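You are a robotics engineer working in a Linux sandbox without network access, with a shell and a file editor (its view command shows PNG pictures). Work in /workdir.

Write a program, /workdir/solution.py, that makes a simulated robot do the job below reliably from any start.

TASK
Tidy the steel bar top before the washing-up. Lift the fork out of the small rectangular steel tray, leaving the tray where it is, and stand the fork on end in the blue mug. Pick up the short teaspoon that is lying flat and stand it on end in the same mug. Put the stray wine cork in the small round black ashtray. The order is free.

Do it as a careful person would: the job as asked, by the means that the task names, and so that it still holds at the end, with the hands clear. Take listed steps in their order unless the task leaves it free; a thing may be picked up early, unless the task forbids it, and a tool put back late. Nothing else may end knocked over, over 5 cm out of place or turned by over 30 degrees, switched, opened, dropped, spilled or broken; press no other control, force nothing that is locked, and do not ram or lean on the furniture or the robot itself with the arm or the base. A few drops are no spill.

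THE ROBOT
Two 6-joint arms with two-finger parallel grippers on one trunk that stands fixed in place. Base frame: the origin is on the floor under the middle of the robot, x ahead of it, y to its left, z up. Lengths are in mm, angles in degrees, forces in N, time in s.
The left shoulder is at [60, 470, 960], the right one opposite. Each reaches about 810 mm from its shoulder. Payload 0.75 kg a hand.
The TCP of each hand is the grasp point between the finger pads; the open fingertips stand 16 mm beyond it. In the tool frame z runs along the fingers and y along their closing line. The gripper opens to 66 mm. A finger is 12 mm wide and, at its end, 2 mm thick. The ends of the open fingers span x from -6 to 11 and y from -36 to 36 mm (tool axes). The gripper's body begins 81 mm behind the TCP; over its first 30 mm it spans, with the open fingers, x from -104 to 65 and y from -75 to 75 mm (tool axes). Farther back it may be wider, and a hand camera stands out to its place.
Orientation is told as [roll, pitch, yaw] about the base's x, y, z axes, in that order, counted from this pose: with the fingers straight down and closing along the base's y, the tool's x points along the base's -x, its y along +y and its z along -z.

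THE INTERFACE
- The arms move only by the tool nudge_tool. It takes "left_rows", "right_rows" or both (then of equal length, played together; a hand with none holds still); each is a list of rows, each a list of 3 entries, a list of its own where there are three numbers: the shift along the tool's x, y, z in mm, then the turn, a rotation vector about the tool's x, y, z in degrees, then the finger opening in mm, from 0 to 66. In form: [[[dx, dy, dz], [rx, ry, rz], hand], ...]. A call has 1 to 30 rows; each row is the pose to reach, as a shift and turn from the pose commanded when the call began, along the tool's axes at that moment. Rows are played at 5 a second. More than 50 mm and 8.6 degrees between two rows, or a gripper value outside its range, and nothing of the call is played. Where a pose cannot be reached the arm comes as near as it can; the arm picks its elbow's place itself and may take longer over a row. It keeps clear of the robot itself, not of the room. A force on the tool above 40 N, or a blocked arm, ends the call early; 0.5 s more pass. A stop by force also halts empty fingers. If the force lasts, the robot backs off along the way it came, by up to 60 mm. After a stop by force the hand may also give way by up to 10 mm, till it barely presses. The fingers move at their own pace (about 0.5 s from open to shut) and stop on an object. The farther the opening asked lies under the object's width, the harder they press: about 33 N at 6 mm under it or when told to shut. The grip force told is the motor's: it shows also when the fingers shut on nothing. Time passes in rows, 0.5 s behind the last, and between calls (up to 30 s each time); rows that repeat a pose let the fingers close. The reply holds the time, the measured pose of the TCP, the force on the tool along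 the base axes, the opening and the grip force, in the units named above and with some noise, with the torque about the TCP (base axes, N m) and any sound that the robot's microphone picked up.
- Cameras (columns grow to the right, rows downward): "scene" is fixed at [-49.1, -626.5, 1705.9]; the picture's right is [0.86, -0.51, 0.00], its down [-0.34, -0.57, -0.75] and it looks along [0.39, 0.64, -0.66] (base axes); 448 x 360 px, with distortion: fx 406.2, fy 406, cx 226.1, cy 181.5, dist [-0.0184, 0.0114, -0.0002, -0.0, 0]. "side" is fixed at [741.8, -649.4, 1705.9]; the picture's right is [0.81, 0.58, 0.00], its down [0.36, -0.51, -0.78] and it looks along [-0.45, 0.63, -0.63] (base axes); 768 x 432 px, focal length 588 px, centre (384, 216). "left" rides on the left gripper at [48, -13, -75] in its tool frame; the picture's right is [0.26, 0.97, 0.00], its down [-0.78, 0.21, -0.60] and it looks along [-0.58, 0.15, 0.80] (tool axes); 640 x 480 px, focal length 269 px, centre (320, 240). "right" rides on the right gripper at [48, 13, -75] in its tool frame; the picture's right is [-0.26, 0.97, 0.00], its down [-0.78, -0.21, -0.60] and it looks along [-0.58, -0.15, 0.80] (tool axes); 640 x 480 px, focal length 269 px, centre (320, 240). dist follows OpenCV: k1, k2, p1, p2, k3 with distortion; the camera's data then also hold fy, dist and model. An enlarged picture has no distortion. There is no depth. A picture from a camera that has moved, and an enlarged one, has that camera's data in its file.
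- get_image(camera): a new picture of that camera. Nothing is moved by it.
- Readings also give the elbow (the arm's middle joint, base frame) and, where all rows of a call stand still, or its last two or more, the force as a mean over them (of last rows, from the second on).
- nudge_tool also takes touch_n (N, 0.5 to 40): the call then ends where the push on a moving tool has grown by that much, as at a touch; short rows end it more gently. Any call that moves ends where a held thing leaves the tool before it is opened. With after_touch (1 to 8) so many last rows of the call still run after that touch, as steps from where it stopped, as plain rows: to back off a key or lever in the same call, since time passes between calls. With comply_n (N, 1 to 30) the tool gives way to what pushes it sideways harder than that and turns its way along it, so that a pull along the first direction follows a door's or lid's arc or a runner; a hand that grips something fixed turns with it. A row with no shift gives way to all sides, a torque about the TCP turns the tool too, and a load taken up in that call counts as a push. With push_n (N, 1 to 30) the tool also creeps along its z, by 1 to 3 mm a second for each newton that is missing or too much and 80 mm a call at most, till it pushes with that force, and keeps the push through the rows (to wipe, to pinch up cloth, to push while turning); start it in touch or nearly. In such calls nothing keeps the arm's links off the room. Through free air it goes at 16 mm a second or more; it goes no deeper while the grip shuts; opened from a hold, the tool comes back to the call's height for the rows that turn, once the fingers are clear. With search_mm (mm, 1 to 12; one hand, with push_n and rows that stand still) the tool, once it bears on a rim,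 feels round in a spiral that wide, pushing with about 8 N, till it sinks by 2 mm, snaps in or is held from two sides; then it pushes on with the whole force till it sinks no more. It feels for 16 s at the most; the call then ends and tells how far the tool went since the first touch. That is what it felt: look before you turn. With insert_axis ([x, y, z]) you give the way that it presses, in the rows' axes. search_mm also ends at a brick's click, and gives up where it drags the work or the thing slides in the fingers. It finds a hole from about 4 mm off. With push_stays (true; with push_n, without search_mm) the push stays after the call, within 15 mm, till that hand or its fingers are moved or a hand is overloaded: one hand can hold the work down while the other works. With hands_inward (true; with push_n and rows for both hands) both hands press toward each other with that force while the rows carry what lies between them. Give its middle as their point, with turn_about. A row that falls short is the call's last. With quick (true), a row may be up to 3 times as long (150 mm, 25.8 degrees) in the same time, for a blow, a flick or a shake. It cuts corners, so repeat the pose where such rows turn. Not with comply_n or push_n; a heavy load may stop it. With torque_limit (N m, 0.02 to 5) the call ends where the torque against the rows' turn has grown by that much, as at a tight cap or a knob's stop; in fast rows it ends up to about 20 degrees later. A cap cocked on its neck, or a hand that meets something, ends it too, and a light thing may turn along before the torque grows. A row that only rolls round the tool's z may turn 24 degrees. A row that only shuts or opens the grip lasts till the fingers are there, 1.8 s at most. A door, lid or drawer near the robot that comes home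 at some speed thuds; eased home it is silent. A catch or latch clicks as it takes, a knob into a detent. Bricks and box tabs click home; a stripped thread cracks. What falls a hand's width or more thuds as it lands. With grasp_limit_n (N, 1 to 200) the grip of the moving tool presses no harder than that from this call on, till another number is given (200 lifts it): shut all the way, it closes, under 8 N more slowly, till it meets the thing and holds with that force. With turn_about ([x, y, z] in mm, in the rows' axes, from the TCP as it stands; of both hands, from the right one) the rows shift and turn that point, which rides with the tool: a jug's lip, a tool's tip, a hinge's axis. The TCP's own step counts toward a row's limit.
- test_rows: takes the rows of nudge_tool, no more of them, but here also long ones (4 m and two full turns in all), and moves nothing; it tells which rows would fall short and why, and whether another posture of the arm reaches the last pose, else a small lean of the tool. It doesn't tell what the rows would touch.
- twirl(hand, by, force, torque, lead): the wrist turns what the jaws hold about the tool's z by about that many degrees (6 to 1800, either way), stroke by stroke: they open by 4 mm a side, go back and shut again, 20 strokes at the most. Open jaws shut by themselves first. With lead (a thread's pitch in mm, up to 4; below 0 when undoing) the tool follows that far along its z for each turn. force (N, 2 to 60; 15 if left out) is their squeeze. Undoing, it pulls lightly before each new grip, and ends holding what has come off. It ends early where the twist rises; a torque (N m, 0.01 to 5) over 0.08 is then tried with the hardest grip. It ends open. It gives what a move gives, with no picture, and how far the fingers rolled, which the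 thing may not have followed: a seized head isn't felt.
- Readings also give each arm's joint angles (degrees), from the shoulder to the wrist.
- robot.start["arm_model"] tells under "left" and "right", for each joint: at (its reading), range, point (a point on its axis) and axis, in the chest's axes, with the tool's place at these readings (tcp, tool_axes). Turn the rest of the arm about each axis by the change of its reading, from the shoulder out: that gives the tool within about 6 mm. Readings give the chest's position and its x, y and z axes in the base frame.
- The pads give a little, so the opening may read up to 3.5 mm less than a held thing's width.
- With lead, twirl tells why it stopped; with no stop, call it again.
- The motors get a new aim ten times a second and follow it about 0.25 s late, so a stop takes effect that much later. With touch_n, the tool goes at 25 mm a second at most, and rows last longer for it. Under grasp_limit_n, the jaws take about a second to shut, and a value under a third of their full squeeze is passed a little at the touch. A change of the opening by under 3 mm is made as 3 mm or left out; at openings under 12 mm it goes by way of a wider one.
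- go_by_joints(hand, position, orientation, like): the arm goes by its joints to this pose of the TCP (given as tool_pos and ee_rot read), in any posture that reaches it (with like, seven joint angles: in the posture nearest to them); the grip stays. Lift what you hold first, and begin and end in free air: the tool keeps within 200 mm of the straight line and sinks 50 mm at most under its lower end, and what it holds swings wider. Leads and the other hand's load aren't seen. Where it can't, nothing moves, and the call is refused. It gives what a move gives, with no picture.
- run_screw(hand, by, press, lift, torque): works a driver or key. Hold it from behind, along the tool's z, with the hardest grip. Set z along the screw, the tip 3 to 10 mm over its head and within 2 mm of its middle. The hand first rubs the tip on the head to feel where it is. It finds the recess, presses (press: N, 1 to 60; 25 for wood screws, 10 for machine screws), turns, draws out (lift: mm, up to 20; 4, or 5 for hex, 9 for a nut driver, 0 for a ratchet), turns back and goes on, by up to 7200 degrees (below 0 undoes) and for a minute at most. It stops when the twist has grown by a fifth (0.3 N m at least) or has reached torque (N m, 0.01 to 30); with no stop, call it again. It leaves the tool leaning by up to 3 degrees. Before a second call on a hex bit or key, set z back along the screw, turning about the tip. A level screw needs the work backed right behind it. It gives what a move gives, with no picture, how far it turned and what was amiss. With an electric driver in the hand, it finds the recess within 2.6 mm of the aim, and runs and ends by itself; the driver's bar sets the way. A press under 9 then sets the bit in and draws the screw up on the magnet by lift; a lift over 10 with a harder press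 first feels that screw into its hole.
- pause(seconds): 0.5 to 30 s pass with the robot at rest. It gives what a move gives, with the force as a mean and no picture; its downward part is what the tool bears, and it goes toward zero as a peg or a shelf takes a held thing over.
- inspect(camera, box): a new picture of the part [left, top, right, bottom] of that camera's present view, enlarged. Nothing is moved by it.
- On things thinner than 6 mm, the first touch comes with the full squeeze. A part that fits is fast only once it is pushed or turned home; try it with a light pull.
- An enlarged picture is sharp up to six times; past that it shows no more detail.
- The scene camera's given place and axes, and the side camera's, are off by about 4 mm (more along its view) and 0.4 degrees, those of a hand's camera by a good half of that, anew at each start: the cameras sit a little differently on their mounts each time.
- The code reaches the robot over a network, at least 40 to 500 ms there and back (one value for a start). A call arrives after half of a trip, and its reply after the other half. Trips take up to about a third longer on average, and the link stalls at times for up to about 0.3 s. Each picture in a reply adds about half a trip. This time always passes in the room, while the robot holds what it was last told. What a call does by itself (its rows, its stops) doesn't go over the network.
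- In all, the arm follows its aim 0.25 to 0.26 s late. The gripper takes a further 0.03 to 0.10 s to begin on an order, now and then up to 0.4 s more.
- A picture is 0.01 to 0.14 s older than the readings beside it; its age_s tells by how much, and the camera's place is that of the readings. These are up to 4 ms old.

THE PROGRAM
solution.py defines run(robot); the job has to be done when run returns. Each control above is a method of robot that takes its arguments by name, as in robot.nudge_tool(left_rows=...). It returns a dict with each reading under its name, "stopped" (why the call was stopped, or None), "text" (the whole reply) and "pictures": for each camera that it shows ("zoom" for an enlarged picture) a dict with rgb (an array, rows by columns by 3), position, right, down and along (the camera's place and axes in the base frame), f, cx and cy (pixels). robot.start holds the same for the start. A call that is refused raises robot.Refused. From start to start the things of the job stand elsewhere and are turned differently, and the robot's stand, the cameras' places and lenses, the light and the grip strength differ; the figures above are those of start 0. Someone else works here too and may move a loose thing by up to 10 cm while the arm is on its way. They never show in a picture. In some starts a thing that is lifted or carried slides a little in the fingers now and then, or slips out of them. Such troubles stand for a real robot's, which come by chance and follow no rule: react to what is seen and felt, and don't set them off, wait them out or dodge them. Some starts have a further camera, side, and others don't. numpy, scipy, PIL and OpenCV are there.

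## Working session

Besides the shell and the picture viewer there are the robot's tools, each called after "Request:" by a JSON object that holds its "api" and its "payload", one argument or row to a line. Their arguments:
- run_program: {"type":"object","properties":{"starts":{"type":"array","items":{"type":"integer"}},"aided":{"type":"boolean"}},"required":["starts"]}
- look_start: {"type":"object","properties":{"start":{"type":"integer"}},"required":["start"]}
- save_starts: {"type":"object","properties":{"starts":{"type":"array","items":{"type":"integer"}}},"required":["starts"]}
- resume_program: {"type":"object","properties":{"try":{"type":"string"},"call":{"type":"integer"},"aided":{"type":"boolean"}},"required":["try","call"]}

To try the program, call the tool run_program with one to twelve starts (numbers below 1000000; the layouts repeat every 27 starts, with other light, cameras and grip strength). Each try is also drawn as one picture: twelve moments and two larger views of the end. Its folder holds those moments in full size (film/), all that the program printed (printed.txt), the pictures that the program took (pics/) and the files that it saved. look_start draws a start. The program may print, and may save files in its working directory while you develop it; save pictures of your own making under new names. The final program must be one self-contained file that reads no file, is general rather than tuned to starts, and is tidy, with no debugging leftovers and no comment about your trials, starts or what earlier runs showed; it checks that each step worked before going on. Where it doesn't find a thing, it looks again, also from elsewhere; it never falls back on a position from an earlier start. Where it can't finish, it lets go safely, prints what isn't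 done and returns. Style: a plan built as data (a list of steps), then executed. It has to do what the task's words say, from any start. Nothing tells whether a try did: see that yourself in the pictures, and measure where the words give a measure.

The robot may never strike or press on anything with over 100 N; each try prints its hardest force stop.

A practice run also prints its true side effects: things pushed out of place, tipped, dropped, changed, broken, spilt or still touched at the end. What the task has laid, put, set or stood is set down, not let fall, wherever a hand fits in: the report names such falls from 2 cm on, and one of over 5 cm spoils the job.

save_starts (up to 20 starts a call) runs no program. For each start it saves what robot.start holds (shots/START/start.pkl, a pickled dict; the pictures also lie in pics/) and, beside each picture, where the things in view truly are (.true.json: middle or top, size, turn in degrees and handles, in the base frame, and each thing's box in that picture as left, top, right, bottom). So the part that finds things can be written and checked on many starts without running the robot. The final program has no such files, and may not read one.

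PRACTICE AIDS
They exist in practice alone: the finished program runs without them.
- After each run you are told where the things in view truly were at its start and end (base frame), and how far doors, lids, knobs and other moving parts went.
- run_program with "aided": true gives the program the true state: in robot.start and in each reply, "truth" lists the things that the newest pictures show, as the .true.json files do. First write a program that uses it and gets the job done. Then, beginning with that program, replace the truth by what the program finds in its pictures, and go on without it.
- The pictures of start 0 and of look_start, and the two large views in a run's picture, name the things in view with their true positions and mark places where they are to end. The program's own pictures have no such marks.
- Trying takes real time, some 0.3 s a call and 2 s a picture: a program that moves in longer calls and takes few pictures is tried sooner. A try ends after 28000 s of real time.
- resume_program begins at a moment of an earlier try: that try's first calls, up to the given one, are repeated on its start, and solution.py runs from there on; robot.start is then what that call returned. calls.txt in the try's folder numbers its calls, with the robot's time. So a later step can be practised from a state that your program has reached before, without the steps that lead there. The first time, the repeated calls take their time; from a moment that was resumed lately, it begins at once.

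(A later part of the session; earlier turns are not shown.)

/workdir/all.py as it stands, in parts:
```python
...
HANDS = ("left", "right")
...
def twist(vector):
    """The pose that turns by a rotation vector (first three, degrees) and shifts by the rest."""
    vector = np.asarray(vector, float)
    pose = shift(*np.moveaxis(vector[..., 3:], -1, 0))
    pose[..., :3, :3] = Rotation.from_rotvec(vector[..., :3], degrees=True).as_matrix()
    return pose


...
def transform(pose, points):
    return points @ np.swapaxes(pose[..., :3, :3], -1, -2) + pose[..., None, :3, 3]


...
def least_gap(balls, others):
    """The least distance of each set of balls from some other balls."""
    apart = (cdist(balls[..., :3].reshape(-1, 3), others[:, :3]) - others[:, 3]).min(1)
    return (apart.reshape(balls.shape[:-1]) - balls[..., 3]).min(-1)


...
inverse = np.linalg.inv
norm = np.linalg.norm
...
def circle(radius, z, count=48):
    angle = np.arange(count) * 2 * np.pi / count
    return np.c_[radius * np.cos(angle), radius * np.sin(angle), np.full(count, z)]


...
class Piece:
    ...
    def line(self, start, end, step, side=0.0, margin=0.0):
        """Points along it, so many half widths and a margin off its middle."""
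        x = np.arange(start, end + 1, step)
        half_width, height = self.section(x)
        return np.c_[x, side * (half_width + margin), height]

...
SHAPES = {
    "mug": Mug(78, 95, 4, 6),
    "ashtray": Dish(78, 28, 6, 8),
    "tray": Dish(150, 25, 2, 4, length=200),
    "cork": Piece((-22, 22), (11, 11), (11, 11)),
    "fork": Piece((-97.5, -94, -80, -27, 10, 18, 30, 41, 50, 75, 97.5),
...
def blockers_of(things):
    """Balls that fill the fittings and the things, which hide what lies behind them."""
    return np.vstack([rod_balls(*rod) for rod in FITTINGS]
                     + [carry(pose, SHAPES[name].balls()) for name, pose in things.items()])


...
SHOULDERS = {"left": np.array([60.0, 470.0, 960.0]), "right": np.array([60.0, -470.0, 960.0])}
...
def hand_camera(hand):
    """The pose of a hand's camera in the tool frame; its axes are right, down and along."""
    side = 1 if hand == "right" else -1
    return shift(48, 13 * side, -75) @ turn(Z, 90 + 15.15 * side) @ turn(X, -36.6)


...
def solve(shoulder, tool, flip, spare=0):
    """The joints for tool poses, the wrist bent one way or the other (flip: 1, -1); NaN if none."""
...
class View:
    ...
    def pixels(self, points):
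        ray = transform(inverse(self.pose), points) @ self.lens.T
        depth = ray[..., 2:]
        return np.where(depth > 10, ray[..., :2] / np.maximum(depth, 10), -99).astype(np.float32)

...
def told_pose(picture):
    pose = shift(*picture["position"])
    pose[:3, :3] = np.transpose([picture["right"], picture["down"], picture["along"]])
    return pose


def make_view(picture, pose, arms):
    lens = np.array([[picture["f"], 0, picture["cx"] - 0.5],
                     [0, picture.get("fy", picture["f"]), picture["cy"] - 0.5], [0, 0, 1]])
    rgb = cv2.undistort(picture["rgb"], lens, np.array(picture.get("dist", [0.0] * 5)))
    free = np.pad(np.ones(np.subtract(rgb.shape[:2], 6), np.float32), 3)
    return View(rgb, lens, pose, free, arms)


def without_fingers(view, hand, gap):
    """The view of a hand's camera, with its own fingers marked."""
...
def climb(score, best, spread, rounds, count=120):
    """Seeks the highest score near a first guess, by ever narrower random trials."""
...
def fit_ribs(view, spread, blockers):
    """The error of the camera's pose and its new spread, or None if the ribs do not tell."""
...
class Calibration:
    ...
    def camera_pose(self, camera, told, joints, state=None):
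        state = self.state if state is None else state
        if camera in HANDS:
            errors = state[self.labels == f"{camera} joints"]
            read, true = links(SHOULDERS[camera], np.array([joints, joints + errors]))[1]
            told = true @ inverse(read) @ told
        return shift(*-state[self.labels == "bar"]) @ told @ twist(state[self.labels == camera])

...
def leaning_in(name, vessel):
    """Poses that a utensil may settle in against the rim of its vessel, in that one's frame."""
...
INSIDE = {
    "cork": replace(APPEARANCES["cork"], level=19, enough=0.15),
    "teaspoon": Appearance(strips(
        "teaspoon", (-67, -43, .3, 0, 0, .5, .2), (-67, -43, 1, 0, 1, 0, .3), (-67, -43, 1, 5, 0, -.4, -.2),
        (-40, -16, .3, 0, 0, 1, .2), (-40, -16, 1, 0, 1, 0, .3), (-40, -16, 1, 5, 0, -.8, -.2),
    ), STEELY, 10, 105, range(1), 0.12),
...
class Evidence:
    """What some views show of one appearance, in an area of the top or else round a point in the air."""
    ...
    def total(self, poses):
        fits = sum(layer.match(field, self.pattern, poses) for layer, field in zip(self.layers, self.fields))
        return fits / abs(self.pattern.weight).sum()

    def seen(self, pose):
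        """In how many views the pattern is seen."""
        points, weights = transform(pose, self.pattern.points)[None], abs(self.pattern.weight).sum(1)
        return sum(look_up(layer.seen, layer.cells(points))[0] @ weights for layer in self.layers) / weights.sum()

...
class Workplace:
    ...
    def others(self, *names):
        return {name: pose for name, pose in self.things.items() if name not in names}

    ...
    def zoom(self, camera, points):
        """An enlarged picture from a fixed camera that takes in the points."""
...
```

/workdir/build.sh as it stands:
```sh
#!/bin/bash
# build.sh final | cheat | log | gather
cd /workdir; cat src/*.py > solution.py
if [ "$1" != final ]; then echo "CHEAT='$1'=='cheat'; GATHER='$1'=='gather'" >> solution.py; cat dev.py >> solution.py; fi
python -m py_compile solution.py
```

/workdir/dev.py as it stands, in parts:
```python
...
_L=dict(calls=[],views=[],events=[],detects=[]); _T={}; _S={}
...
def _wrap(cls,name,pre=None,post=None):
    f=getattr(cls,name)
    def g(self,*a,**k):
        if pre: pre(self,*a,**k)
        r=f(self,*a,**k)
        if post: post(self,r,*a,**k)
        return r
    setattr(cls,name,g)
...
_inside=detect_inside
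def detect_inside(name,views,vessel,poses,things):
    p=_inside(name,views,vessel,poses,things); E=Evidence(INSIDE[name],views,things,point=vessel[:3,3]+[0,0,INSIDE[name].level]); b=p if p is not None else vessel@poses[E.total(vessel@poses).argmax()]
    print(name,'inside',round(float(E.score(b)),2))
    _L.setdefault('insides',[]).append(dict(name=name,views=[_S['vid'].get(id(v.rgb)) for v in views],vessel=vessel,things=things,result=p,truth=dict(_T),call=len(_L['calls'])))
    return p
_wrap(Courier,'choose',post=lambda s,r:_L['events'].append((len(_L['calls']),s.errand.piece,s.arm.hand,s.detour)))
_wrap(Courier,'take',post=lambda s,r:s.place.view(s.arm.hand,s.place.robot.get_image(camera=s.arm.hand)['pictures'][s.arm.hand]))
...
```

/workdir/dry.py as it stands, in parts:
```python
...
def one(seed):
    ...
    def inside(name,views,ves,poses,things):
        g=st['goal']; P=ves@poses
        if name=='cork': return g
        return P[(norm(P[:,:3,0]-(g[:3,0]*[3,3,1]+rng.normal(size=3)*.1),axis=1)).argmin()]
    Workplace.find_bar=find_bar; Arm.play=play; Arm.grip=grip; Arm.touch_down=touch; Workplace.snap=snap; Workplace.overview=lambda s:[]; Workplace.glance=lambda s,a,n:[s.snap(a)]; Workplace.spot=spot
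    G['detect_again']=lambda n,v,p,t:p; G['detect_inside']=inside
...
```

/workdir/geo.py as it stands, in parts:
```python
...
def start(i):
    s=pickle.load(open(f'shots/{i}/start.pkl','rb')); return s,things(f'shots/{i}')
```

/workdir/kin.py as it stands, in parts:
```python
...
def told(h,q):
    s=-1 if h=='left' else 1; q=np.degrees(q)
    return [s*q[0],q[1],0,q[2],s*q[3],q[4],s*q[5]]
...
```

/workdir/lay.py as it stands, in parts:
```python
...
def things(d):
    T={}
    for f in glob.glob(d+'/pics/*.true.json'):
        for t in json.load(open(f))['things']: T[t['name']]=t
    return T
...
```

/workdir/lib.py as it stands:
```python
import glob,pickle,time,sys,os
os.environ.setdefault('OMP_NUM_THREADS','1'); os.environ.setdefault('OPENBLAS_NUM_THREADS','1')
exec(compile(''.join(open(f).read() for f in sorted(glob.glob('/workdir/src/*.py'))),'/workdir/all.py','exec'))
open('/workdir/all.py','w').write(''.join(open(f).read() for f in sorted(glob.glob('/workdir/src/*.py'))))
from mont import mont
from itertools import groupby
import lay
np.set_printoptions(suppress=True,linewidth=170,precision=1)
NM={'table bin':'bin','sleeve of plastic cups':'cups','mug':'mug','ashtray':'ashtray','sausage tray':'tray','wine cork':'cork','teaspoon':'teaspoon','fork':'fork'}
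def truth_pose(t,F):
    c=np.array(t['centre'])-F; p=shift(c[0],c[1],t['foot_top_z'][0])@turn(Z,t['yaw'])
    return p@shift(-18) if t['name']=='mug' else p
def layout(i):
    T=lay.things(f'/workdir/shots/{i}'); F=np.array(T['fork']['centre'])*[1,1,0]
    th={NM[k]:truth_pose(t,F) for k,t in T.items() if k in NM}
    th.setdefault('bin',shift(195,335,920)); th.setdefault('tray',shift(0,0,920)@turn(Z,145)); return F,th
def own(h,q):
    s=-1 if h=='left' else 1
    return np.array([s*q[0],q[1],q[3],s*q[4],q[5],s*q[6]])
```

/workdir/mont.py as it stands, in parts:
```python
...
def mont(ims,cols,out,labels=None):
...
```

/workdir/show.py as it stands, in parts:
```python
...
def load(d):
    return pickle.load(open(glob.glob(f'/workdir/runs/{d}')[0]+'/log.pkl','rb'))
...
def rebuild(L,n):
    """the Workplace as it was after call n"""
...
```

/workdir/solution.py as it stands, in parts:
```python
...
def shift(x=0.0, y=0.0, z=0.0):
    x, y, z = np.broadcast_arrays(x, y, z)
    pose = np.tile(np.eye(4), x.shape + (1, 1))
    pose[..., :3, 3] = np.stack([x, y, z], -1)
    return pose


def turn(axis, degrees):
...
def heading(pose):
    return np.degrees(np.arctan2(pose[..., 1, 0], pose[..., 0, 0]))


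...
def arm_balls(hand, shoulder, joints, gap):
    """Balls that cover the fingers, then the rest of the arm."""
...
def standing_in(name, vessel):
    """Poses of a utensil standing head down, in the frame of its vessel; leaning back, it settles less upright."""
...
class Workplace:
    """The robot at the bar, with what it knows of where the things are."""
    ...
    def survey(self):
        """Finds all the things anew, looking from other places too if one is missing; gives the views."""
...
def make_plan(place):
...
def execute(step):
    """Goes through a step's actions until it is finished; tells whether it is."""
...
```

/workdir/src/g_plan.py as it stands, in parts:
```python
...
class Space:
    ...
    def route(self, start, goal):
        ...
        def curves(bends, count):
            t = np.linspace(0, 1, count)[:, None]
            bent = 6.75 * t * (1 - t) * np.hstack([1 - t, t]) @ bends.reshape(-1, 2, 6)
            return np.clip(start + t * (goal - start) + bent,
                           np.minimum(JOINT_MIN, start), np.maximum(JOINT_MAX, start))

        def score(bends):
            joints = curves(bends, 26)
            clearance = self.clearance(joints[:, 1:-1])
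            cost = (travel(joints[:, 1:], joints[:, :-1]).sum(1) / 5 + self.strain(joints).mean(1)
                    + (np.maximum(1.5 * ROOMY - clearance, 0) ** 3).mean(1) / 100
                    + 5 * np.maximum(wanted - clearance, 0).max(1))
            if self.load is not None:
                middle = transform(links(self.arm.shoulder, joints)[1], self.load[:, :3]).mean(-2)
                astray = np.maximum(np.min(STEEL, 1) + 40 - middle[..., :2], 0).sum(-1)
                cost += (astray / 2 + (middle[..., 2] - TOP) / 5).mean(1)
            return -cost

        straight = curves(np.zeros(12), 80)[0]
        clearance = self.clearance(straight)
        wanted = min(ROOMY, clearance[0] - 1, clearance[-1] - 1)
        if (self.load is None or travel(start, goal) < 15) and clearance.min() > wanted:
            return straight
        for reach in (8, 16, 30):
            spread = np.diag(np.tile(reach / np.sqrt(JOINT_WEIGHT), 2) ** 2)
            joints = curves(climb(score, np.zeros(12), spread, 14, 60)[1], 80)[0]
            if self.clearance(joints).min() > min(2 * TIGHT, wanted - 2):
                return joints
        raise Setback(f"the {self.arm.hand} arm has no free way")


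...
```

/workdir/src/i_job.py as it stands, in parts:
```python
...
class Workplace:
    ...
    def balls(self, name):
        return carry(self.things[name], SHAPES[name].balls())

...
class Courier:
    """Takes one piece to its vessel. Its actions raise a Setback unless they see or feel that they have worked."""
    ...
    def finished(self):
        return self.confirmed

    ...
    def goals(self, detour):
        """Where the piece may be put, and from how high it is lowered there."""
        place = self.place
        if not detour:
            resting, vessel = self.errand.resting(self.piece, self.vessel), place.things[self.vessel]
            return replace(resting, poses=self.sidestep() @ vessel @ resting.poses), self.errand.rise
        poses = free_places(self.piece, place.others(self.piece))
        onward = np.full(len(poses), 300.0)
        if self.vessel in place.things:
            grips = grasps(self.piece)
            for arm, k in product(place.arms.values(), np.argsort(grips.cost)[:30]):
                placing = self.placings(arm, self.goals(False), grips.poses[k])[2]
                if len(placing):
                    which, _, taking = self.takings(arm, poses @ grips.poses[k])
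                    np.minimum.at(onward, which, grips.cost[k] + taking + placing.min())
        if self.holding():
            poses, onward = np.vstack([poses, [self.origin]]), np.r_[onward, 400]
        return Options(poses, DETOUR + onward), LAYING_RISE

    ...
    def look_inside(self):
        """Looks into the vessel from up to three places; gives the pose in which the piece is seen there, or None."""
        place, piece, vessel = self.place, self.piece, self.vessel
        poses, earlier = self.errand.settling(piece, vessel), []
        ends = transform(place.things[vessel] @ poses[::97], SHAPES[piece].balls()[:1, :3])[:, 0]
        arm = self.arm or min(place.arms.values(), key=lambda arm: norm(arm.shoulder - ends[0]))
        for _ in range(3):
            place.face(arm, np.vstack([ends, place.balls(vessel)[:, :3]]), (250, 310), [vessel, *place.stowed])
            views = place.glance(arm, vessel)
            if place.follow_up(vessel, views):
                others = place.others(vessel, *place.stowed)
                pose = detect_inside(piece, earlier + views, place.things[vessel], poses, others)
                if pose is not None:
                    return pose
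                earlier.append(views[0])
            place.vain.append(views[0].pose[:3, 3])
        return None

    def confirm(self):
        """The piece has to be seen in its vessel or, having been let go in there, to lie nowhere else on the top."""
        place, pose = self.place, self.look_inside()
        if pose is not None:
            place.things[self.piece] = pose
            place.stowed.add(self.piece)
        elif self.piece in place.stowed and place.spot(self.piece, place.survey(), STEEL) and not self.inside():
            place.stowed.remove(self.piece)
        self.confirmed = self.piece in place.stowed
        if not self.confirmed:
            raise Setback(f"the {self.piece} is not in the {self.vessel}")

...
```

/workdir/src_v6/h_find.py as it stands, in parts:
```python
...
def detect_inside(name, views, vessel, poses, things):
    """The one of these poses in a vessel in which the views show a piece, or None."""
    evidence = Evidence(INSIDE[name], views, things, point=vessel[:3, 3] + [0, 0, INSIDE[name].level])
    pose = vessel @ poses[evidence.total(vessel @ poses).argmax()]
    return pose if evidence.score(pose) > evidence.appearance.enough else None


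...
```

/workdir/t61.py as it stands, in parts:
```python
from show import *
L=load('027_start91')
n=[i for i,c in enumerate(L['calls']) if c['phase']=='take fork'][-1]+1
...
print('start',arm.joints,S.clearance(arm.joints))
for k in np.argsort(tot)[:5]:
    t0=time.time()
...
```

```bash
cd /workdir && python - <<'E'
def sub(f,a,b):
    s=open(f).read(); assert s.count(a)==1,(f,a,s.count(a)); open(f,'w').write(s.replace(a,b))
sub('src/g_plan.py','''        def score(bends):
            joints = curves(bends, 26)''','''        def score(count, bends):
            joints = curves(bends, count)''')
sub('src/g_plan.py','for reach in (8, 16, 30):','for reach, count in ((8, 26), (12, 80), (30, 80)):')
sub('src/g_plan.py','climb(score, np.zeros(12)','climb(partial(score, count), np.zeros(12)')
E
sed -i 's/for k in np.argsort(tot)\[:5\]/for k in np.argsort(tot)[:8]/' t61.py; python t61.py | tail -14 | head -8;  timeout 500 python dry.py 54 90
```

```text
12 14.9 [  50.2   35.1   49.   -79.3   29.2 -102.2] clear 2.9 ok 2.9 6.8s
6 19.2 [  54.5   35.3   53.5 -100.5   43.3  -83.1] clear 6.2 ok 6.2 6.8s
12 20.4 [ 50.2  35.1  49.  100.7 -29.2  77.8] clear 2.9 ok 2.9 6.7s
6 24.6 [ 54.5  35.3  53.5  79.5 -43.3  96.9] clear 6.2 ok 6.2 1.6s
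11 31.3 [  51.4   30.1   62.5 -109.9   31.5  -71.5] clear 6.0 ok 6.0 6.9s
11 35.5 [ 51.4  30.1  62.5  70.1 -31.5 108.5] clear 6.0 ok 6.0 7.2s
32 37.6 [  36.7   33.9   51.1 -100.7  -25.4  -78.2] clear 4.1 ok 4.1 1.6s
32 38.3 [ 36.7  33.9  51.1  79.3  25.4 101.8] clear 4.1 ok 4.1 7.0s
54 cl  tl* 90 tr 0 fr 0 rows 694 minc 20 hi 243 flips 0 26s 
55 cl  tl 0 fr* 90 fl 0 rows 747 minc 7 hi 243 flips 0 12s 
56 cl  tr 8 fr 8 rows 662 minc 18 hi 240 flips 0 14s 
57 cl  tr 0 fr 0 rows 610 minc 12 hi 243 flips 0 16s 
58 cl  tl 0 fr 8 rows 617 minc 16 hi 240 flips 0 11s 
59 cl  tl* 90 tr 0 fr 0 rows 762 minc 15 hi 243 flips 0 20s 
60 cl  tr* 90 tr 8 fr 0 rows 733 minc 8 hi 243 flips 2 18s 
61 cl  tl 8 fr 0 rows 599 minc 14 hi 243 flips 0 13s 
62 cl  tl 0 fr -10 rows 630 minc 12 hi 244 flips 4 15s 
63 cl  tr 0 fr 0 rows 623 minc 18 hi 243 flips 2 10s 
64 cl  tl* 90 tl 0 fr 0 rows 706 minc 10 hi 243 flips 0 25s 
65 cl  tr 8 fr 0 rows 580 minc 18 hi 243 flips 0 10s 
66 cl  tl* 90 tr 8 fr 8 rows 723 minc 16 hi 240 flips 0 23s 
67 cl  tr 0 fr 8 rows 638 minc 17 hi 240 flips 0 19s 
68 cl  tr* 90 tr 0 fr 0 rows 719 minc 12 hi 243 flips 4 15s 
69 cl  tr 8 fr 8 rows 670 minc 9 hi 240 flips 0 12s 
70 cl  tr 0 fr 0 rows 620 minc 16 hi 252 flips 4 14s 
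71 cl  tl* 90 tr 0 fr 0 rows 752 minc 16 hi 244 flips 2 18s 
72 cl  tl* 90 tr 0 fr 0 rows 737 minc 18 hi 243 flips 2 18s 
73 cl  tl 8 fr 0 rows 552 minc 13 hi 243 flips 0 12s 
74 cl  tr 0 fr 0 rows 583 minc 10 hi 243 flips 4 15s 
75 cl  tl 8 fr 8 rows 655 minc 8 hi 240 flips 2 15s 
76 cl  tr* 90 tr 8 fr 0 rows 698 minc 20 hi 243 flips 0 20s 
77 cl  tl* 90 tr 0 fr 8 rows 710 minc 11 hi 240 flips 0 26s 
78 cl  tl* 90 tl 8 fr 0 rows 684 minc 19 hi 243 flips 0 24s 
79 cl  tr 0 fr 8 rows 571 minc 20 hi 240 flips 0 13s 
80 cl  tl 22 fr 0 rows 623 minc 19 hi 243 flips 2 20s 
81 cl  tl* 90 tr 0 fr 0 rows 679 minc 14 hi 243 flips 2 28s 
82 cl  tl 0 fr* 90 fl 0 rows 732 minc 11 hi 243 flips 0 12s 
83 cl  tr 8 fr 8 rows 652 minc 17 hi 240 flips 0 15s 
84 cl  tr 0 fr 8 rows 610 minc 6 hi 240 flips 0 14s 
85 cl  tl 0 fr 8 rows 722 minc 19 hi 240 flips 2 14s 
86 cl  tr 8 fr 0 rows 671 minc 20 hi 243 flips 2 12s 
87 cl  tr 0 fr 0 rows 626 minc 12 hi 243 flips 4 10s 
88 cl  tl 8 fr 0 rows 591 minc 9 hi 243 flips 0 13s 
89 cl  tl 0 fr* 90 fl -10 rows 756 minc 11 hi 244 flips 0 24s 
```

```bash
cd /workdir && ./build.sh final && cat >> solution.py <<'E'

def run(robot):
    robot.start['pictures']={c:robot.get_image(camera=c)['pictures'][c] for c in ('scene','side','left','right')}
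    place=Workplace(robot); plan=make_plan(place)
    execute(plan[0]); place.survey()
    place.stowed={'cork','teaspoon'}
    place.things['cork']=place.things['ashtray']@shift(z=8)
    place.things['teaspoon']=place.things['mug']@turn(Z,-heading(place.things['mug']))@standing_in('teaspoon','mug').poses[34*5+2]
    print({k:np.round(v[:3,3]).tolist() for k,v in place.things.items()})
    for step in plan[5:]: print(step.title,execute(step))
E
```

```text
(no output)
```

Request:
{"api": "resume_program", "payload": {
  "try": "026_start91",
  "call": 157
}}

```text
start 91: the program ran to its end; ended at 716 s after 182 calls; force stops 0; side effects: none; picture: runs/030_start91/film.png
truly, at the start (base frame, mm): fork middle [470.0, -180.0, 935.0], turned 178.0 degrees; mug middle [587.0, -10.0, 968.0], turned 0.0 degrees; teaspoon middle [425.0, -3.0, 927.0], turned 166.0 degrees; wine cork middle [364.0, 140.0, 931.0], turned -104.0 degrees; ashtray middle [486.0, 199.0, 934.0], turned 70.0 degrees; cherry beer tap middle [520.0, 275.0, 1275.0], turned to -0.0 degrees (shut 0.0, open 50.0); dark beer tap middle [520.0, 385.0, 1275.0], turned to 0.0 degrees (shut 0.0, open 50.0); sink spout middle [652.0, -552.0, 1035.0], turned to -26.0 degrees (shut -42.0, open 42.0); sleeve of plastic cups middle [575.0, 300.0, 1020.0], turned 0.0 degrees; sausage tray middle [470.0, -180.0, 932.0], turned 145.0 degrees
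truly, at the end (base frame, mm): fork middle [581.0, 13.0, 1008.0], turned -124.0 degrees; mug middle [587.0, -10.0, 968.0], turned 0.0 degrees; teaspoon middle [575.0, 12.0, 988.0], turned -55.0 degrees; wine cork middle [480.0, 203.0, 939.0], turned -73.0 degrees; ashtray middle [482.0, 198.0, 934.0], turned 70.0 degrees; dark beer tap middle [520.0, 385.0, 1275.0], turned to 0.0 degrees (shut 0.0, open 50.0); white beer tap middle [520.0, 585.0, 1275.0], turned to -0.0 degrees (shut 0.0, open 50.0); cherry beer tap middle [520.0, 275.0, 1275.0], turned to -0.0 degrees (shut 0.0, open 50.0); sleeve of plastic cups middle [575.0, 300.0, 1020.0], turned 0.0 degrees; sink spout middle [652.0, -552.0, 1035.0], turned to -26.0 degrees (shut -42.0, open 42.0); sausage tray middle [472.0, -177.0, 932.0], turned 145.0 degrees
truly, parts that move: cherry beer tap turns from 0 (shut) to 50 (open) degrees: -0 at the start, -0 to -0 on the way, -0 at the end; dark beer tap turns from 0 (shut) to 50 (open) degrees: 0 at the start, 0 to 0 on the way, 0 at the end; sink spout turns from -42 (shut) to 42 (open) degrees: -26 at the start, -26 to -26 on the way, -26 at the end; white beer tap turns from 0 (shut) to 50 (open) degrees: -0 at the start, -0 to -0 on the way, -0 at the end; spray bottle trigger turns from 0 (shut) to 20 (open) degrees: -0 at the start, -0 to -0 on the way, -0 at the end; hot tap turns from 0 (shut) to 180 (open) degrees: 0 at the start, 0 to 0 on the way, 0 at the end
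{'mug': [101.0, 172.0, 920.0], 'ashtray': [13.0, 380.0, 920.0], 'tray': [0.0, 1.0, 920.0], 'cork': [13.0, 380.0, 928.0], 'fork': [-1.0, 2.0, 924.0], 'teaspoon': [112.0, 168.0, 994.0]}
Setback: the fork has caught on something
Setback: the fork has caught on something
Setback: the fork has caught on something
Setback: the fork has caught on something
put the fork in the mug True
let go of the fork True
draw the hands clear True
```

```bash
cd /workdir && cat src/e_calib.py | sed -n 1,200p; python - <<'E'
import json,numpy as np
for n in ('158_left','164_left','168_left'):
    j=json.load(open(f'/workdir/runs/026_start91/pics/{n}.json')); p=np.array(j['position'])-[569,-10,1020]
    print(n,p.round(),'az',np.degrees(np.arctan2(p[1],p[0])).round(),'slant',np.degrees(np.arctan2(np.hypot(*p[:2]),p[2])).round())
print(j.keys())
E
```

```text
# ---------------------------------------------------------------------------- calibration

RIB_TOP = TOP + 1
RIB_AREA = ((-260, 360), (-520, 1040))


def ribs():
    """Each rib's outer end, its direction towards that end, and its length."""
    for centre, begin, ends in RIB_FANS:
        for end in np.array(ends):
            radius = norm(end - centre)
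            yield end, (end - centre) / radius, radius - max(begin, 0.42 * radius)


def rib_pattern():
    lines = [(*line, 0.5) for line in BAR_EDGES]
    for end, way, length in ribs():
        lines += [(end - length * way, end, 1), (end + 8 * way, end + 26 * way, -1)]
    return pattern_of((straight((*start, RIB_TOP), (*end, RIB_TOP), 9), (edge, 0, 0)) for start, end, edge in lines)


def rib_guess(view, spread, blockers):
    """The error of the camera's pose, within its spread, that lays the ribs onto the picture."""
    def moves(errors):
        return view.pose @ inverse(view.pose @ twist(errors))

    def flat(error):
        return onto_plane(view.pose[:3, 3], transform(moves(error), pattern.points), RIB_TOP)

    def score(field):
        return lambda errors: (1.5 * layer.match(field, pattern, moves(errors))
                               - (errors @ weight * errors).sum(1) / 2)

    layer, pattern, weight = Layer(view, RIB_AREA, shift(z=RIB_TOP), blockers), rib_pattern(), inverse(spread)
    pattern = pattern[look_up(cv2.dilate(layer.seen, np.ones((31, 31))), layer.cells(pattern.points)) > 0]
    if len(pattern.points) < 30:
        return np.zeros(6)
    slope = slopes(flat, np.zeros(6)).reshape(-1, 6)
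    metric = slope.T @ slope / len(pattern.points)     # an error's mean square shift of the ribs
    doubt = np.sqrt(np.trace(metric @ spread))
    trials = np.random.default_rng(0).multivariate_normal(np.zeros(6), spread, 4000 if doubt > 12 else 200)
    trials = trials[np.argsort(-score(blur(layer.field, 2.7))(trials))]
    fine, found = score(blur(layer.field, 1.7)), []
    while len(trials) and len(found) < 6:
        found.append(climb(fine, trials[0], inverse(weight + metric / 25), 16))
        apart = trials - trials[0]
        trials = trials[(apart @ metric * apart).sum(1) > 14 ** 2]
    return max(found, key=lambda result: result[0])[1]


def rib_marks(view, blockers):
    """Where the picture shows stretches and ends of ribs: places, directions measured, and offsets."""
    def contrast(places, ways, along, across, averaged):
        normals = ways[:, [1, 0, 2]] * [-1, 1, 0]
        points = (places[:, None, None] + along[:, None, None] * ways[:, None, None]
                  + across[:, None] * normals[:, None, None])
        eye = view.pose[:3, 3]
        seen = (view.sees(points[:, [0, 0, -1, -1], [0, -1, 0, -1]], blockers).all(1)
                & (norm(places[:, :2] - eye[:2], axis=1) < 1.8 * (eye[2] - TOP)))
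        patches = view.sample(grey, points)
        patches = patches.mean(1) if averaged else patches
        return np.sqrt(2 * abs(gaussian_filter1d(patches, 1, order=1)) + 0.003), seen, normals

    def peaks(profiles, kernel, reach):
        middle = profiles.shape[1] // 2
        fit = correlate1d(profiles, kernel)[:, middle - 2 * reach:middle + 2 * reach + 1]
        offset = fit.argmax(1) / 2 - reach
        return offset, (fit.max(1) > 0.04) & (abs(offset) < reach)

    grey = np.log(np.float32(view.rgb).mean(-1) + 40)
    stretches = [((*(end - back * way), RIB_TOP), (*way, 0), back == 16)
                 for end, way, length in ribs() for back in np.arange(16, length - 10, 25)]
    places, ways, outermost = map(np.array, zip(*stretches))
    profiles, seen, normals = contrast(places, ways, np.arange(-12, 13), np.arange(-28, 29) / 2, True)
    width = abs(np.arange(-16, 17) / 2)
    rib, flat = (width < 4.6) * np.where(width > 2.5, 1, 0.6), width > 5.4
    offsets, clear = peaks(profiles, rib / rib.sum() - flat / flat.sum(), 5)
    clear &= seen
    ends = places + 16 * ways + offsets[:, None] * normals
    profiles, end_seen, _ = contrast(ends, ways, np.arange(-36, 37) / 2, np.arange(-12, 13) / 2, False)
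    overhangs, ending = peaks(profiles.mean(2), -np.sign(np.arange(-16, 17)) / 16, 9)
    ending &= end_seen & clear & outermost
    return (np.vstack([places[clear], ends[ending]]), np.vstack([normals[clear], ways[ending]]),
            np.r_[offsets[clear], overhangs[ending]], seen.sum())


def fit_ribs(view, spread, blockers):
    """The error of the camera's pose and its new spread, or None if the ribs do not tell."""
    def misfit(error):
        pose = view.pose @ twist(error)
        seen_at = onto_plane(pose[:3, 3], transform(pose, rays), RIB_TOP)
        return np.r_[((seen_at - places[:, :2]) * ways[:, :2]).sum(1) / 1.5, prior @ error]

    guess = rib_guess(view, spread, blockers)
    guessed = replace(view, pose=view.pose @ twist(guess))
    places, ways, offsets, expected = rib_marks(guessed, blockers)
    rays = transform(inverse(guessed.pose), places + offsets[:, None] * ways)
    prior = np.linalg.cholesky(inverse(spread)).T
    fit = least_squares(misfit, guess, loss="soft_l1")
    agreeing = abs(fit.fun[:-6]) < 1.2
    if agreeing.sum() < max(12, 0.4 * expected) or norm(fit.fun[-6:]) > 6:
        return None
    slope = slopes(misfit, fit.x)[:-6][agreeing]
    return fit.x, inverse(inverse(spread) + slope.T @ slope / 3)


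class Calibration:
    """A Kalman filter for the bar's place, the arms' joint errors and the cameras' mounting errors."""
    DOUBTS = {"bar": (80, 90),
              "left joints": (1.2, 1.2, 1.2, 3, 3, 3), "right joints": (1.2, 1.2, 1.2, 3, 3, 3),
              "left": (0.25,) * 3 + (2,) * 3, "right": (0.25,) * 3 + (2,) * 3,
              "scene": (0.4,) * 3 + (4, 4, 8), "side": (0.4,) * 3 + (4, 4, 8)}
    SCATTER = np.diag([0.2] * 3 + [1.4] * 3) ** 2      # of a hand's camera, from picture to picture
    WITHIN_REACH = (470, -200)                         # the middle of the search for the bar

    def __init__(self):
        self.labels = np.array([name for name, doubts in self.DOUBTS.items() for _ in doubts])
        self.reset()

    def reset(self):
        self.spread = np.diag(np.concatenate(list(self.DOUBTS.values()))) ** 2
        self.state = np.zeros(len(self.labels))
        self.state[self.labels == "bar"] = self.WITHIN_REACH
        self.fits = dict.fromkeys(self.DOUBTS, 0)

    def shoulder(self, hand):
        return SHOULDERS[hand] - [*self.state[self.labels == "bar"], 0]

    def joint_errors(self, hand):
        return self.state[self.labels == f"{hand} joints"]

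    def camera_pose(self, camera, told, joints, state=None):
        state = self.state if state is None else state
        if camera in HANDS:
            errors = state[self.labels == f"{camera} joints"]
            read, true = links(SHOULDERS[camera], np.array([joints, joints + errors]))[1]
            told = true @ inverse(read) @ told
        return shift(*-state[self.labels == "bar"]) @ told @ twist(state[self.labels == camera])

    def learn(self, view, camera, told, joints, blockers):
        """Takes in what the ribs tell about a picture's camera; gives the view with its true pose."""
        slope = slopes(lambda state: untwist(inverse(view.pose) @ self.camera_pose(camera, told, joints, state)),
                       self.state)
        spread = slope @ self.spread @ slope.T + self.SCATTER * (1 if camera in HANDS else 0.02)
        fit = fit_ribs(view, spread, blockers)
        if fit is None:
            return view
        error, remaining = fit
        gain = self.spread @ slope.T @ inverse(spread)
        self.state = self.state + gain @ error
        self.spread = self.spread - gain @ (spread - remaining) @ gain.T
        self.fits[camera] += 1
        self.fits["bar"] += 1
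        return replace(view, pose=view.pose @ twist(error))
158_left [-134.   84.  192.] az 148.0 slant 40.0
164_left [-92. 178. 234.] az 117.0 slant 41.0
168_left [-235.   -1.  202.] az -180.0 slant 49.0
dict_keys(['position', 'right', 'down', 'along', 'f', 'cx', 'cy', 'age_s'])
```

```bash
cd /workdir && cat > t64.py <<'E'
from show import *
import json
L=load('027_start91'); W=rebuild(L,len(L['calls'])); cal=W.calibration
d='runs/026_start91/pics/'
def getview(n,cam):
    j=json.load(open(d+n+'.json')); j['rgb']=cv2.imread(d+n+'.png')[...,::-1].copy(); told=told_pose(j)
    if cam in HANDS:
        best=None
        for flip in (1,-1):
            q=solve(SHOULDERS[cam],told@inverse(hand_camera(cam)),flip,spare=8)
            if np.isnan(q).any(): continue
            v=without_fingers(make_view(j,cal.camera_pose(cam,told,q),np.zeros((1,4))),cam,66)
            fit=fit_ribs(v,np.diag([.6]*3+[4]*3)**2,blockers_of(W.things))
            if fit is not None and (best is None or norm(fit[0])<best[0]): best=norm(fit[0]),replace(v,pose=v.pose@twist(fit[0]))
        return best and best[1]
    cam=min(('scene','side'),key=lambda c:norm(np.array(json.load(open(d+f'000_{c}.json'))['position'])-j['position']))
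    return make_view(j,cal.camera_pose(cam,told,None),np.zeros((1,4)))
names=['158_left','159_zoom','160_zoom','164_left','165_zoom','166_zoom','168_left','169_zoom','171_zoom','176_right','178_right','181_left','184_left','186_zoom','187_zoom','188_zoom','189_zoom','193_right','197_right']
V={n:getview(n,n.split('_')[1]) for n in names}
ves=W.things['mug']; P=ves@leaning_in('teaspoon','mug'); off=ves[:3,3]-[569,-10,920]
e=transform(P,np.array([[-70.,0,2],[0,0,7]])); kt=norm(e-off-[[514,-4,1046],[550,-14,987]],axis=-1).sum(1).argmin()
pickle.dump((V,ves,W.things),open('v/s91.pkl','wb'))
th=W.others('mug','teaspoon','fork'); ims=[]
for n,v in V.items():
    if v is None: print(n,None); continue
    E=Evidence(INSIDE['teaspoon'],[v],th,point=ves[:3,3]+[0,0,105]); t=E.total(P); k=t.argmax()
    print(n,'best %.2f'%E.score(P[k]),e[k,0]-ves[:3,3],'true %.2f'%E.score(P[kt]),'seen %.2f'%E.seen(P[kt]))
    c=v.pixels(ves[None,:3,3]+[0,0,90])[0]; r=np.abs(v.pixels(ves[:3,3]+circle(85,90))-c).max()
    M=np.float32([[120/r,0,120-c[0]*120/r],[0,120/r,120-c[1]*120/r]]); im=cv2.warpAffine(v.rgb[...,::-1],M,(240,240))
    for p,col in((P[k],(0,0,255)),(P[kt],(0,255,0))):
        for q in v.pixels(transform(p,SHAPES['teaspoon'].line(-70,-16,13))): cv2.circle(im,tuple((M@np.r_[q,1]).astype(int).tolist()),1,col,-1)
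    ims.append(im)
mont(ims,7,'v/s91c.png',[n for n in V if V[n] is not None])
for g in (names[:3],['158_left','164_left','168_left','169_zoom','171_zoom'],names[9:17],['158_left','164_left','168_left']+names[9:17]):
    vs=[V[n] for n in g if V[n] is not None]; E=Evidence(INSIDE['teaspoon'],vs,th,point=ves[:3,3]+[0,0,105]); k=E.total(P).argmax(); print(len(vs),'best %.2f'%E.score(P[k]),e[k,0]-ves[:3,3],'true %.2f'%E.score(P[kt]))
print('true end',e[kt,0]-ves[:3,3])
E
python t64.py
```

```text
158_left best 0.12 [-48.8  -7.8 119.4] true 0.04 seen 1.00
159_zoom best 0.16 [-40.5  21.9 121.6] true -0.03 seen 1.00
160_zoom best 0.12 [-47.2   7.6 126.8] true 0.09 seen 1.00
164_left best 0.15 [-46.6  14.6 120.5] true 0.01 seen 1.00
165_zoom best 0.17 [-40.5  21.9 121.6] true -0.03 seen 1.00
166_zoom best 0.11 [-46.2  12.5 126.8] true 0.10 seen 1.00
168_left best 0.09 [-40.4 -30.4 119.4] true 0.00 seen 1.00
169_zoom best 0.16 [-40.5  21.9 121.6] true -0.04 seen 1.00
171_zoom best 0.12 [-45.4  10.8 135.5] true 0.10 seen 1.00
176_right best 0.00 [ 39.7  -5.4 141.7] true 0.00 seen 0.00
178_right best 0.13 [-44.2  13.  121.6] true 0.10 seen 0.99
181_left best 0.00 [ 39.7  -5.4 141.7] true 0.00 seen 0.00
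184_left best 0.00 [ 39.7  -5.4 141.7] true 0.00 seen 0.00
186_zoom best 0.16 [-40.5  21.9 121.6] true -0.02 seen 1.00
187_zoom best 0.16 [-41.   22.5 126.8] true -0.03 seen 1.00
188_zoom best 0.12 [-45.4  10.8 135.5] true 0.10 seen 1.00
189_zoom best 0.12 [-45.4  10.8 135.5] true 0.09 seen 1.00
193_right best 0.10 [-50.   -7.3 119.4] true 0.07 seen 0.99
197_right best 0.00 [ 39.7  -5.4 141.7] true 0.00 seen 0.00
3 best 0.12 [-41.7  23.3 120.5] true 0.05
5 best 0.10 [-41.7  23.3 120.5] true 0.03
8 best 0.17 [-43.4  19.3 131.5] true 0.07
11 best 0.12 [-43.7  19.5 126.8] true 0.06
true end [-47.5   2.5 131.5]
```

View /workdir/v/s91c.png

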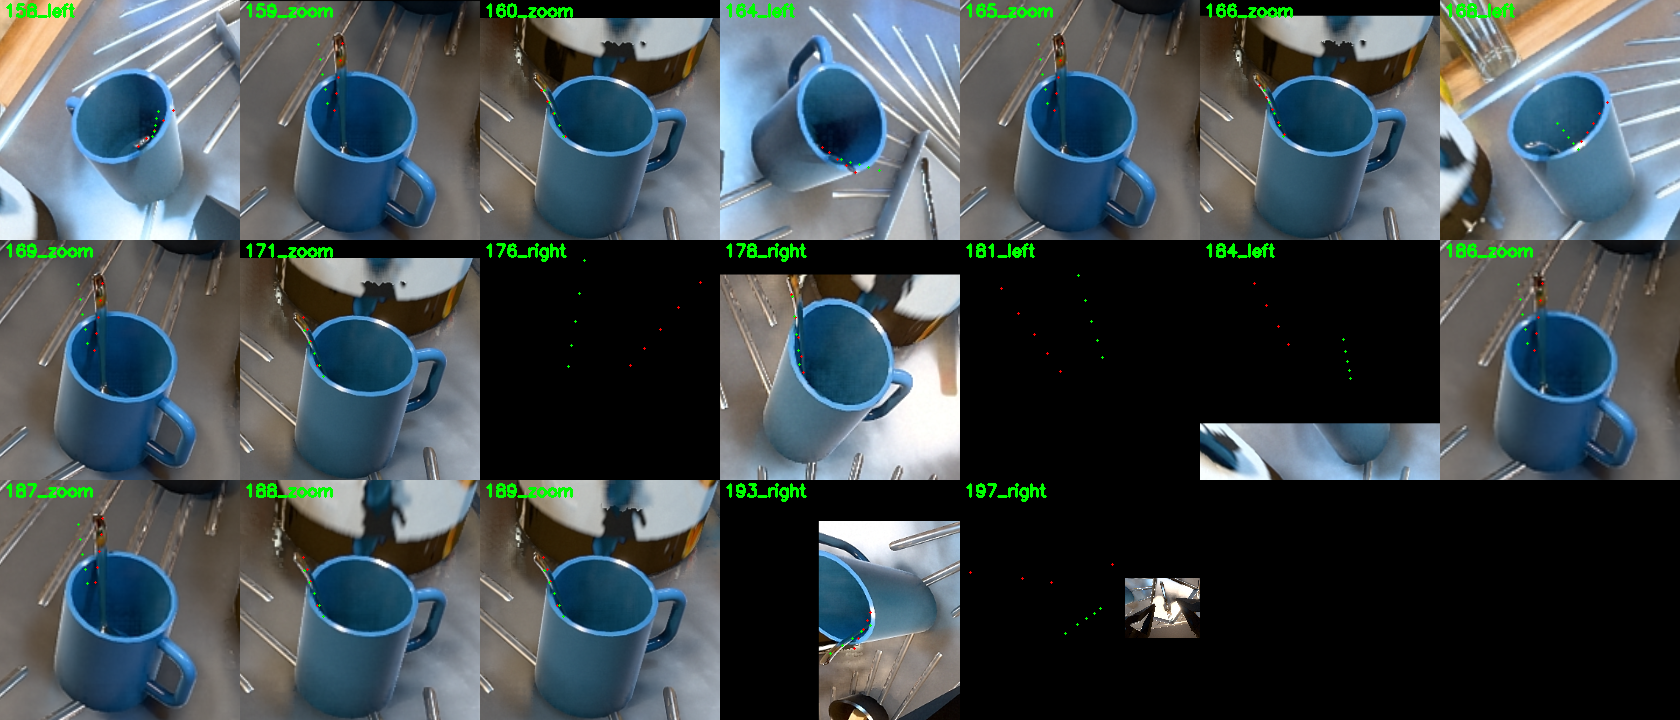

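```bash
cd /workdir && python - <<'E'
def sub(f,a,b):
    s=open(f).read(); assert s.count(a)==1,(f,a,s.count(a)); open(f,'w').write(s.replace(a,b))
sub('src/h_find.py','''    """The one of these poses in a vessel in which the views show a piece, or None."""''','''    """The likeliest of these poses of a piece in a vessel, and whether the views clearly show it there."""''')
sub('src/h_find.py','''    pose = vessel @ poses[evidence.total(vessel @ poses).argmax()]
    return pose if evidence.score(pose) > evidence.appearance.enough else None''','''    pose = vessel @ poses[evidence.total(vessel @ poses).argmax()]
    return pose, evidence.score(pose) > evidence.appearance.enough''')
sub('src/i_job.py','''; gives the pose in which the piece is seen there, or None."""''','''; tells whether the piece is seen there."""''')
sub('src/i_job.py','''                pose = detect_inside(piece, earlier + views, place.things[vessel], poses, others)
                if pose is not None:
                    return pose
''','''                pose, seen = detect_inside(piece, earlier + views, place.things[vessel], poses, others)
                if seen or piece in place.stowed:
                    place.things[piece] = pose
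                if seen:
                    return True
''')
sub('src/i_job.py','''            place.vain.append(views[0].pose[:3, 3])
        return None''','''            place.vain.append(views[0].pose[:3, 3])
        return False''')
sub('src/i_job.py','''        place, pose = self.place, self.look_inside()
        if pose is not None:
            place.things[self.piece] = pose
            place.stowed.add''','''        place = self.place
        if self.look_inside():
            place.stowed.add''')
sub('dev.py','''p=_inside(name,views,vessel,poses,things); E=''','''p,ok=_inside(name,views,vessel,poses,things); E=''')
sub('dev.py','''call=len(_L['calls'])))
    return p
_wrap(Courier,'choose\'''','''call=len(_L['calls'])))
    return p,ok
_wrap(Courier,'choose\'''')
sub('dry.py',"if name=='cork': return g","if name=='cork': return g,True")
sub('dry.py',".argmin()]\n    Workplace",".argmin()],True\n    Workplace")
E
./build.sh final && cat >> solution.py <<'E'

def run(robot):
    robot.start['pictures']={c:robot.get_image(camera=c)['pictures'][c] for c in ('scene','side','left','right')}
    place=Workplace(robot); plan=make_plan(place)
    execute(plan[0]); place.survey()
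    place.stowed={'cork','teaspoon'}
    place.things['cork']=place.things['ashtray']@shift(z=8)
    place.things['teaspoon']=place.things['mug']@turn(Z,-heading(place.things['mug']))@standing_in('teaspoon','mug').poses[34*5+2]
    c=plan[3].finished.__self__; c.arm=place.arms['left']; print(c.look_inside())
    end=transform(place.things['teaspoon'],np.array([[-70.,0,2]]))[0]; print('end',end-place.things['mug'][:3,3])
    low=Courier.lower
    def lower(s):
        j=solve(s.arm.shoulder,s.goal@s.grip,np.sign(s.arm.joints[4]),5); b=arm_balls(s.arm.hand,s.arm.shoulder,j,22)[1]
        print('lower',s.detour,'heading',np.degrees(np.arctan2(*(s.goal@s.grip)[1::-1,2])).round(),'gap',least_gap(b,place.balls('teaspoon')).round(),'end in tool',transform(inverse(s.goal@s.grip),end[None]).round()); low(s)
    Courier.lower=lower
    for step in make_plan(place)[5:]: print(step.title,execute(step))
E
```

```text
(no output)
```

Request:
{"api": "resume_program", "payload": {
  "try": "026_start91",
  "call": 157
}}

```text
start 91: the program ran to its end; ended at 565 s after 106 calls; force stops 0; side effects: none; picture: runs/031_start91/film.png
truly, at the start (base frame, mm): fork middle [470.0, -180.0, 935.0], turned 178.0 degrees; mug middle [587.0, -10.0, 968.0], turned 0.0 degrees; teaspoon middle [425.0, -3.0, 927.0], turned 166.0 degrees; wine cork middle [364.0, 140.0, 931.0], turned -104.0 degrees; ashtray middle [486.0, 199.0, 934.0], turned 70.0 degrees; cherry beer tap middle [520.0, 275.0, 1275.0], turned to -0.0 degrees (shut 0.0, open 50.0); dark beer tap middle [520.0, 385.0, 1275.0], turned to 0.0 degrees (shut 0.0, open 50.0); sink spout middle [652.0, -552.0, 1035.0], turned to -26.0 degrees (shut -42.0, open 42.0); sleeve of plastic cups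 middle [575.0, 300.0, 1020.0], turned 0.0 degrees; sausage tray middle [470.0, -180.0, 932.0], turned 145.0 degrees
truly, at the end (base frame, mm): fork middle [575.0, 15.0, 1007.0], turned -100.0 degrees; mug middle [587.0, -10.0, 968.0], turned 0.0 degrees; teaspoon middle [558.0, -8.0, 982.0], turned -38.0 degrees; wine cork middle [480.0, 203.0, 939.0], turned -73.0 degrees; ashtray middle [482.0, 198.0, 934.0], turned 70.0 degrees; dark beer tap middle [520.0, 385.0, 1275.0], turned to 0.0 degrees (shut 0.0, open 50.0); white beer tap middle [520.0, 585.0, 1275.0], turned to -0.0 degrees (shut 0.0, open 50.0); cherry beer tap middle [520.0, 275.0, 1275.0], turned to -0.0 degrees (shut 0.0, open 50.0); sleeve of plastic cups middle [575.0, 300.0, 1020.0], turned 0.0 degrees; sink spout middle [652.0, -552.0, 1035.0], turned to -26.0 degrees (shut -42.0, open 42.0); sausage tray middle [471.0, -179.0, 932.0], turned 145.0 degrees
truly, parts that move: cherry beer tap turns from 0 (shut) to 50 (open) degrees: -0 at the start, -0 to -0 on the way, -0 at the end; dark beer tap turns from 0 (shut) to 50 (open) degrees: 0 at the start, 0 to 0 on the way, 0 at the end; sink spout turns from -42 (shut) to 42 (open) degrees: -26 at the start, -26 to -26 on the way, -26 at the end; white beer tap turns from 0 (shut) to 50 (open) degrees: -0 at the start, -0 to -0 on the way, -0 at the end; spray bottle trigger turns from 0 (shut) to 20 (open) degrees: -0 at the start, -0 to -0 on the way, -0 at the end; hot tap turns from 0 (shut) to 180 (open) degrees: 0 at the start, 0 to 0 on the way, 0 at the end
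False
end [-41.91538102  22.83985034 120.54478499]
lower False heading 22.0 gap 24.0 end in tool [[-22. -44. -44.]]
Setback: the fork has caught on something
lower False heading 62.0 gap 16.0 end in tool [[-22. -57. -10.]]
put the fork in the mug True
let go of the fork True
draw the hands clear True
```

```bash
cd /workdir && cat > solution.py <<'E'
import numpy as np, cv2
def box(p,pt,h):
    d=np.array(pt)-p['position']; u=p['f']*(d@p['right'])/(d@p['along'])+p['cx']; v=p['f']*(d@p['down'])/(d@p['along'])+p['cy']
    return [int(u-h*4/3),int(v-h),int(u+h*4/3),int(v+h)]
def run(robot):
    p=robot.get_image(camera='scene')['pictures']['scene']
    robot.inspect(camera='scene',box=box(p,[545,-10,1030],36))
    p=robot.get_image(camera='side')['pictures']['side']
    robot.inspect(camera='side',box=box(p,[545,-10,1030],55))
    robot.inspect(camera='right',box=[230,300,470,480])
    p=robot.get_image(camera='left')['pictures']['left']
    r=robot.go_by_joints(hand='left',position=[470,210,1150],orientation=[0,0,-65])
    print(r['left_tool_pos'])
    p=robot.get_image(camera='left')['pictures']['left']
E
```

```text
(no output)
```

Request:
{"api": "resume_program", "payload": {
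  "try": "026_start91",
  "call": 180
}}

```text
start 91: the program crashed; ended at 385 s after 7 calls; force stops 0; side effects: fork is still touched; picture: runs/032_start91/film.png
truly, at the start (base frame, mm): fork middle [470.0, -180.0, 935.0], turned 178.0 degrees; mug middle [587.0, -10.0, 968.0], turned 0.0 degrees; teaspoon middle [425.0, -3.0, 927.0], turned 166.0 degrees; wine cork middle [364.0, 140.0, 931.0], turned -104.0 degrees; ashtray middle [486.0, 199.0, 934.0], turned 70.0 degrees; cherry beer tap middle [520.0, 275.0, 1275.0], turned to -0.0 degrees (shut 0.0, open 50.0); dark beer tap middle [520.0, 385.0, 1275.0], turned to 0.0 degrees (shut 0.0, open 50.0); sink spout middle [652.0, -552.0, 1035.0], turned to -26.0 degrees (shut -42.0, open 42.0); sleeve of plastic cups middle [575.0, 300.0, 1020.0], turned 0.0 degrees; sausage tray middle [470.0, -180.0, 932.0], turned 145.0 degrees
truly, at the end (base frame, mm): fork middle [578.0, -6.0, 1063.0], turned -177.0 degrees; mug middle [587.0, -10.0, 968.0], turned 0.0 degrees; teaspoon middle [550.0, -14.0, 987.0], turned -15.0 degrees; wine cork middle [480.0, 203.0, 939.0], turned -73.0 degrees; ashtray middle [482.0, 198.0, 934.0], turned 70.0 degrees; table bin middle [665.0, 155.0, 1005.0], turned 0.0 degrees; long spoon middle [804.0, 17.0, 994.0], turned 0.0 degrees; dark beer tap middle [520.0, 385.0, 1275.0], turned to 0.0 degrees (shut 0.0, open 50.0); long spoon middle [816.0, 43.0, 994.0], turned 0.0 degrees; sausage tray middle [471.0, -178.0, 932.0], turned 145.0 degrees; white beer tap middle [520.0, 585.0, 1275.0], turned to -0.0 degrees (shut 0.0, open 50.0); long spoon middle [830.0, 7.0, 994.0], turned 0.0 degrees; highball glass middle [823.0, 25.0, 978.0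], turned -155.0 degrees; long spoon middle [842.0, 33.0, 994.0], turned 0.0 degrees; sleeve of plastic cups middle [575.0, 300.0, 1020.0], turned 0.0 degrees; cherry beer tap middle [520.0, 275.0, 1275.0], turned to -0.0 degrees (shut 0.0, open 50.0)
truly, parts that move: cherry beer tap turns from 0 (shut) to 50 (open) degrees: -0 at the start, -0 to -0 on the way, -0 at the end; dark beer tap turns from 0 (shut) to 50 (open) degrees: 0 at the start, 0 to 0 on the way, 0 at the end; sink spout turns from -42 (shut) to 42 (open) degrees: -26 at the start, -26 to -26 on the way, -26 at the end; white beer tap turns from 0 (shut) to 50 (open) degrees: -0 at the start, -0 to -0 on the way, -0 at the end
Traceback (most recent call last):
  File "solution.py", line 12, in run
    r=robot.go_by_joints(hand='left',position=[470,210,1150],orientation=[0,0,-65])
Refused: it found no way there; nothing moved
```

```bash
cd /workdir && ./build.sh final; ls runs/032_start91/pics && python - <<'E'
import cv2,numpy as np,glob
fs=sorted(glob.glob('runs/032_start91/pics/*zoom.png'))[-3:]
ims=[cv2.resize(cv2.imread(f),(640,480)) for f in fs]
ims[2]=np.uint8(255*(ims[2]/255)**0.65)
cv2.imwrite('v/s91b.png',np.hstack(ims))
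E
```

```text
218_scene.json
218_scene.png
219_zoom.json
219_zoom.png
220_side.json
220_side.png
221_zoom.json
221_zoom.png
222_zoom.json
222_zoom.png
223_left.json
223_left.png
```

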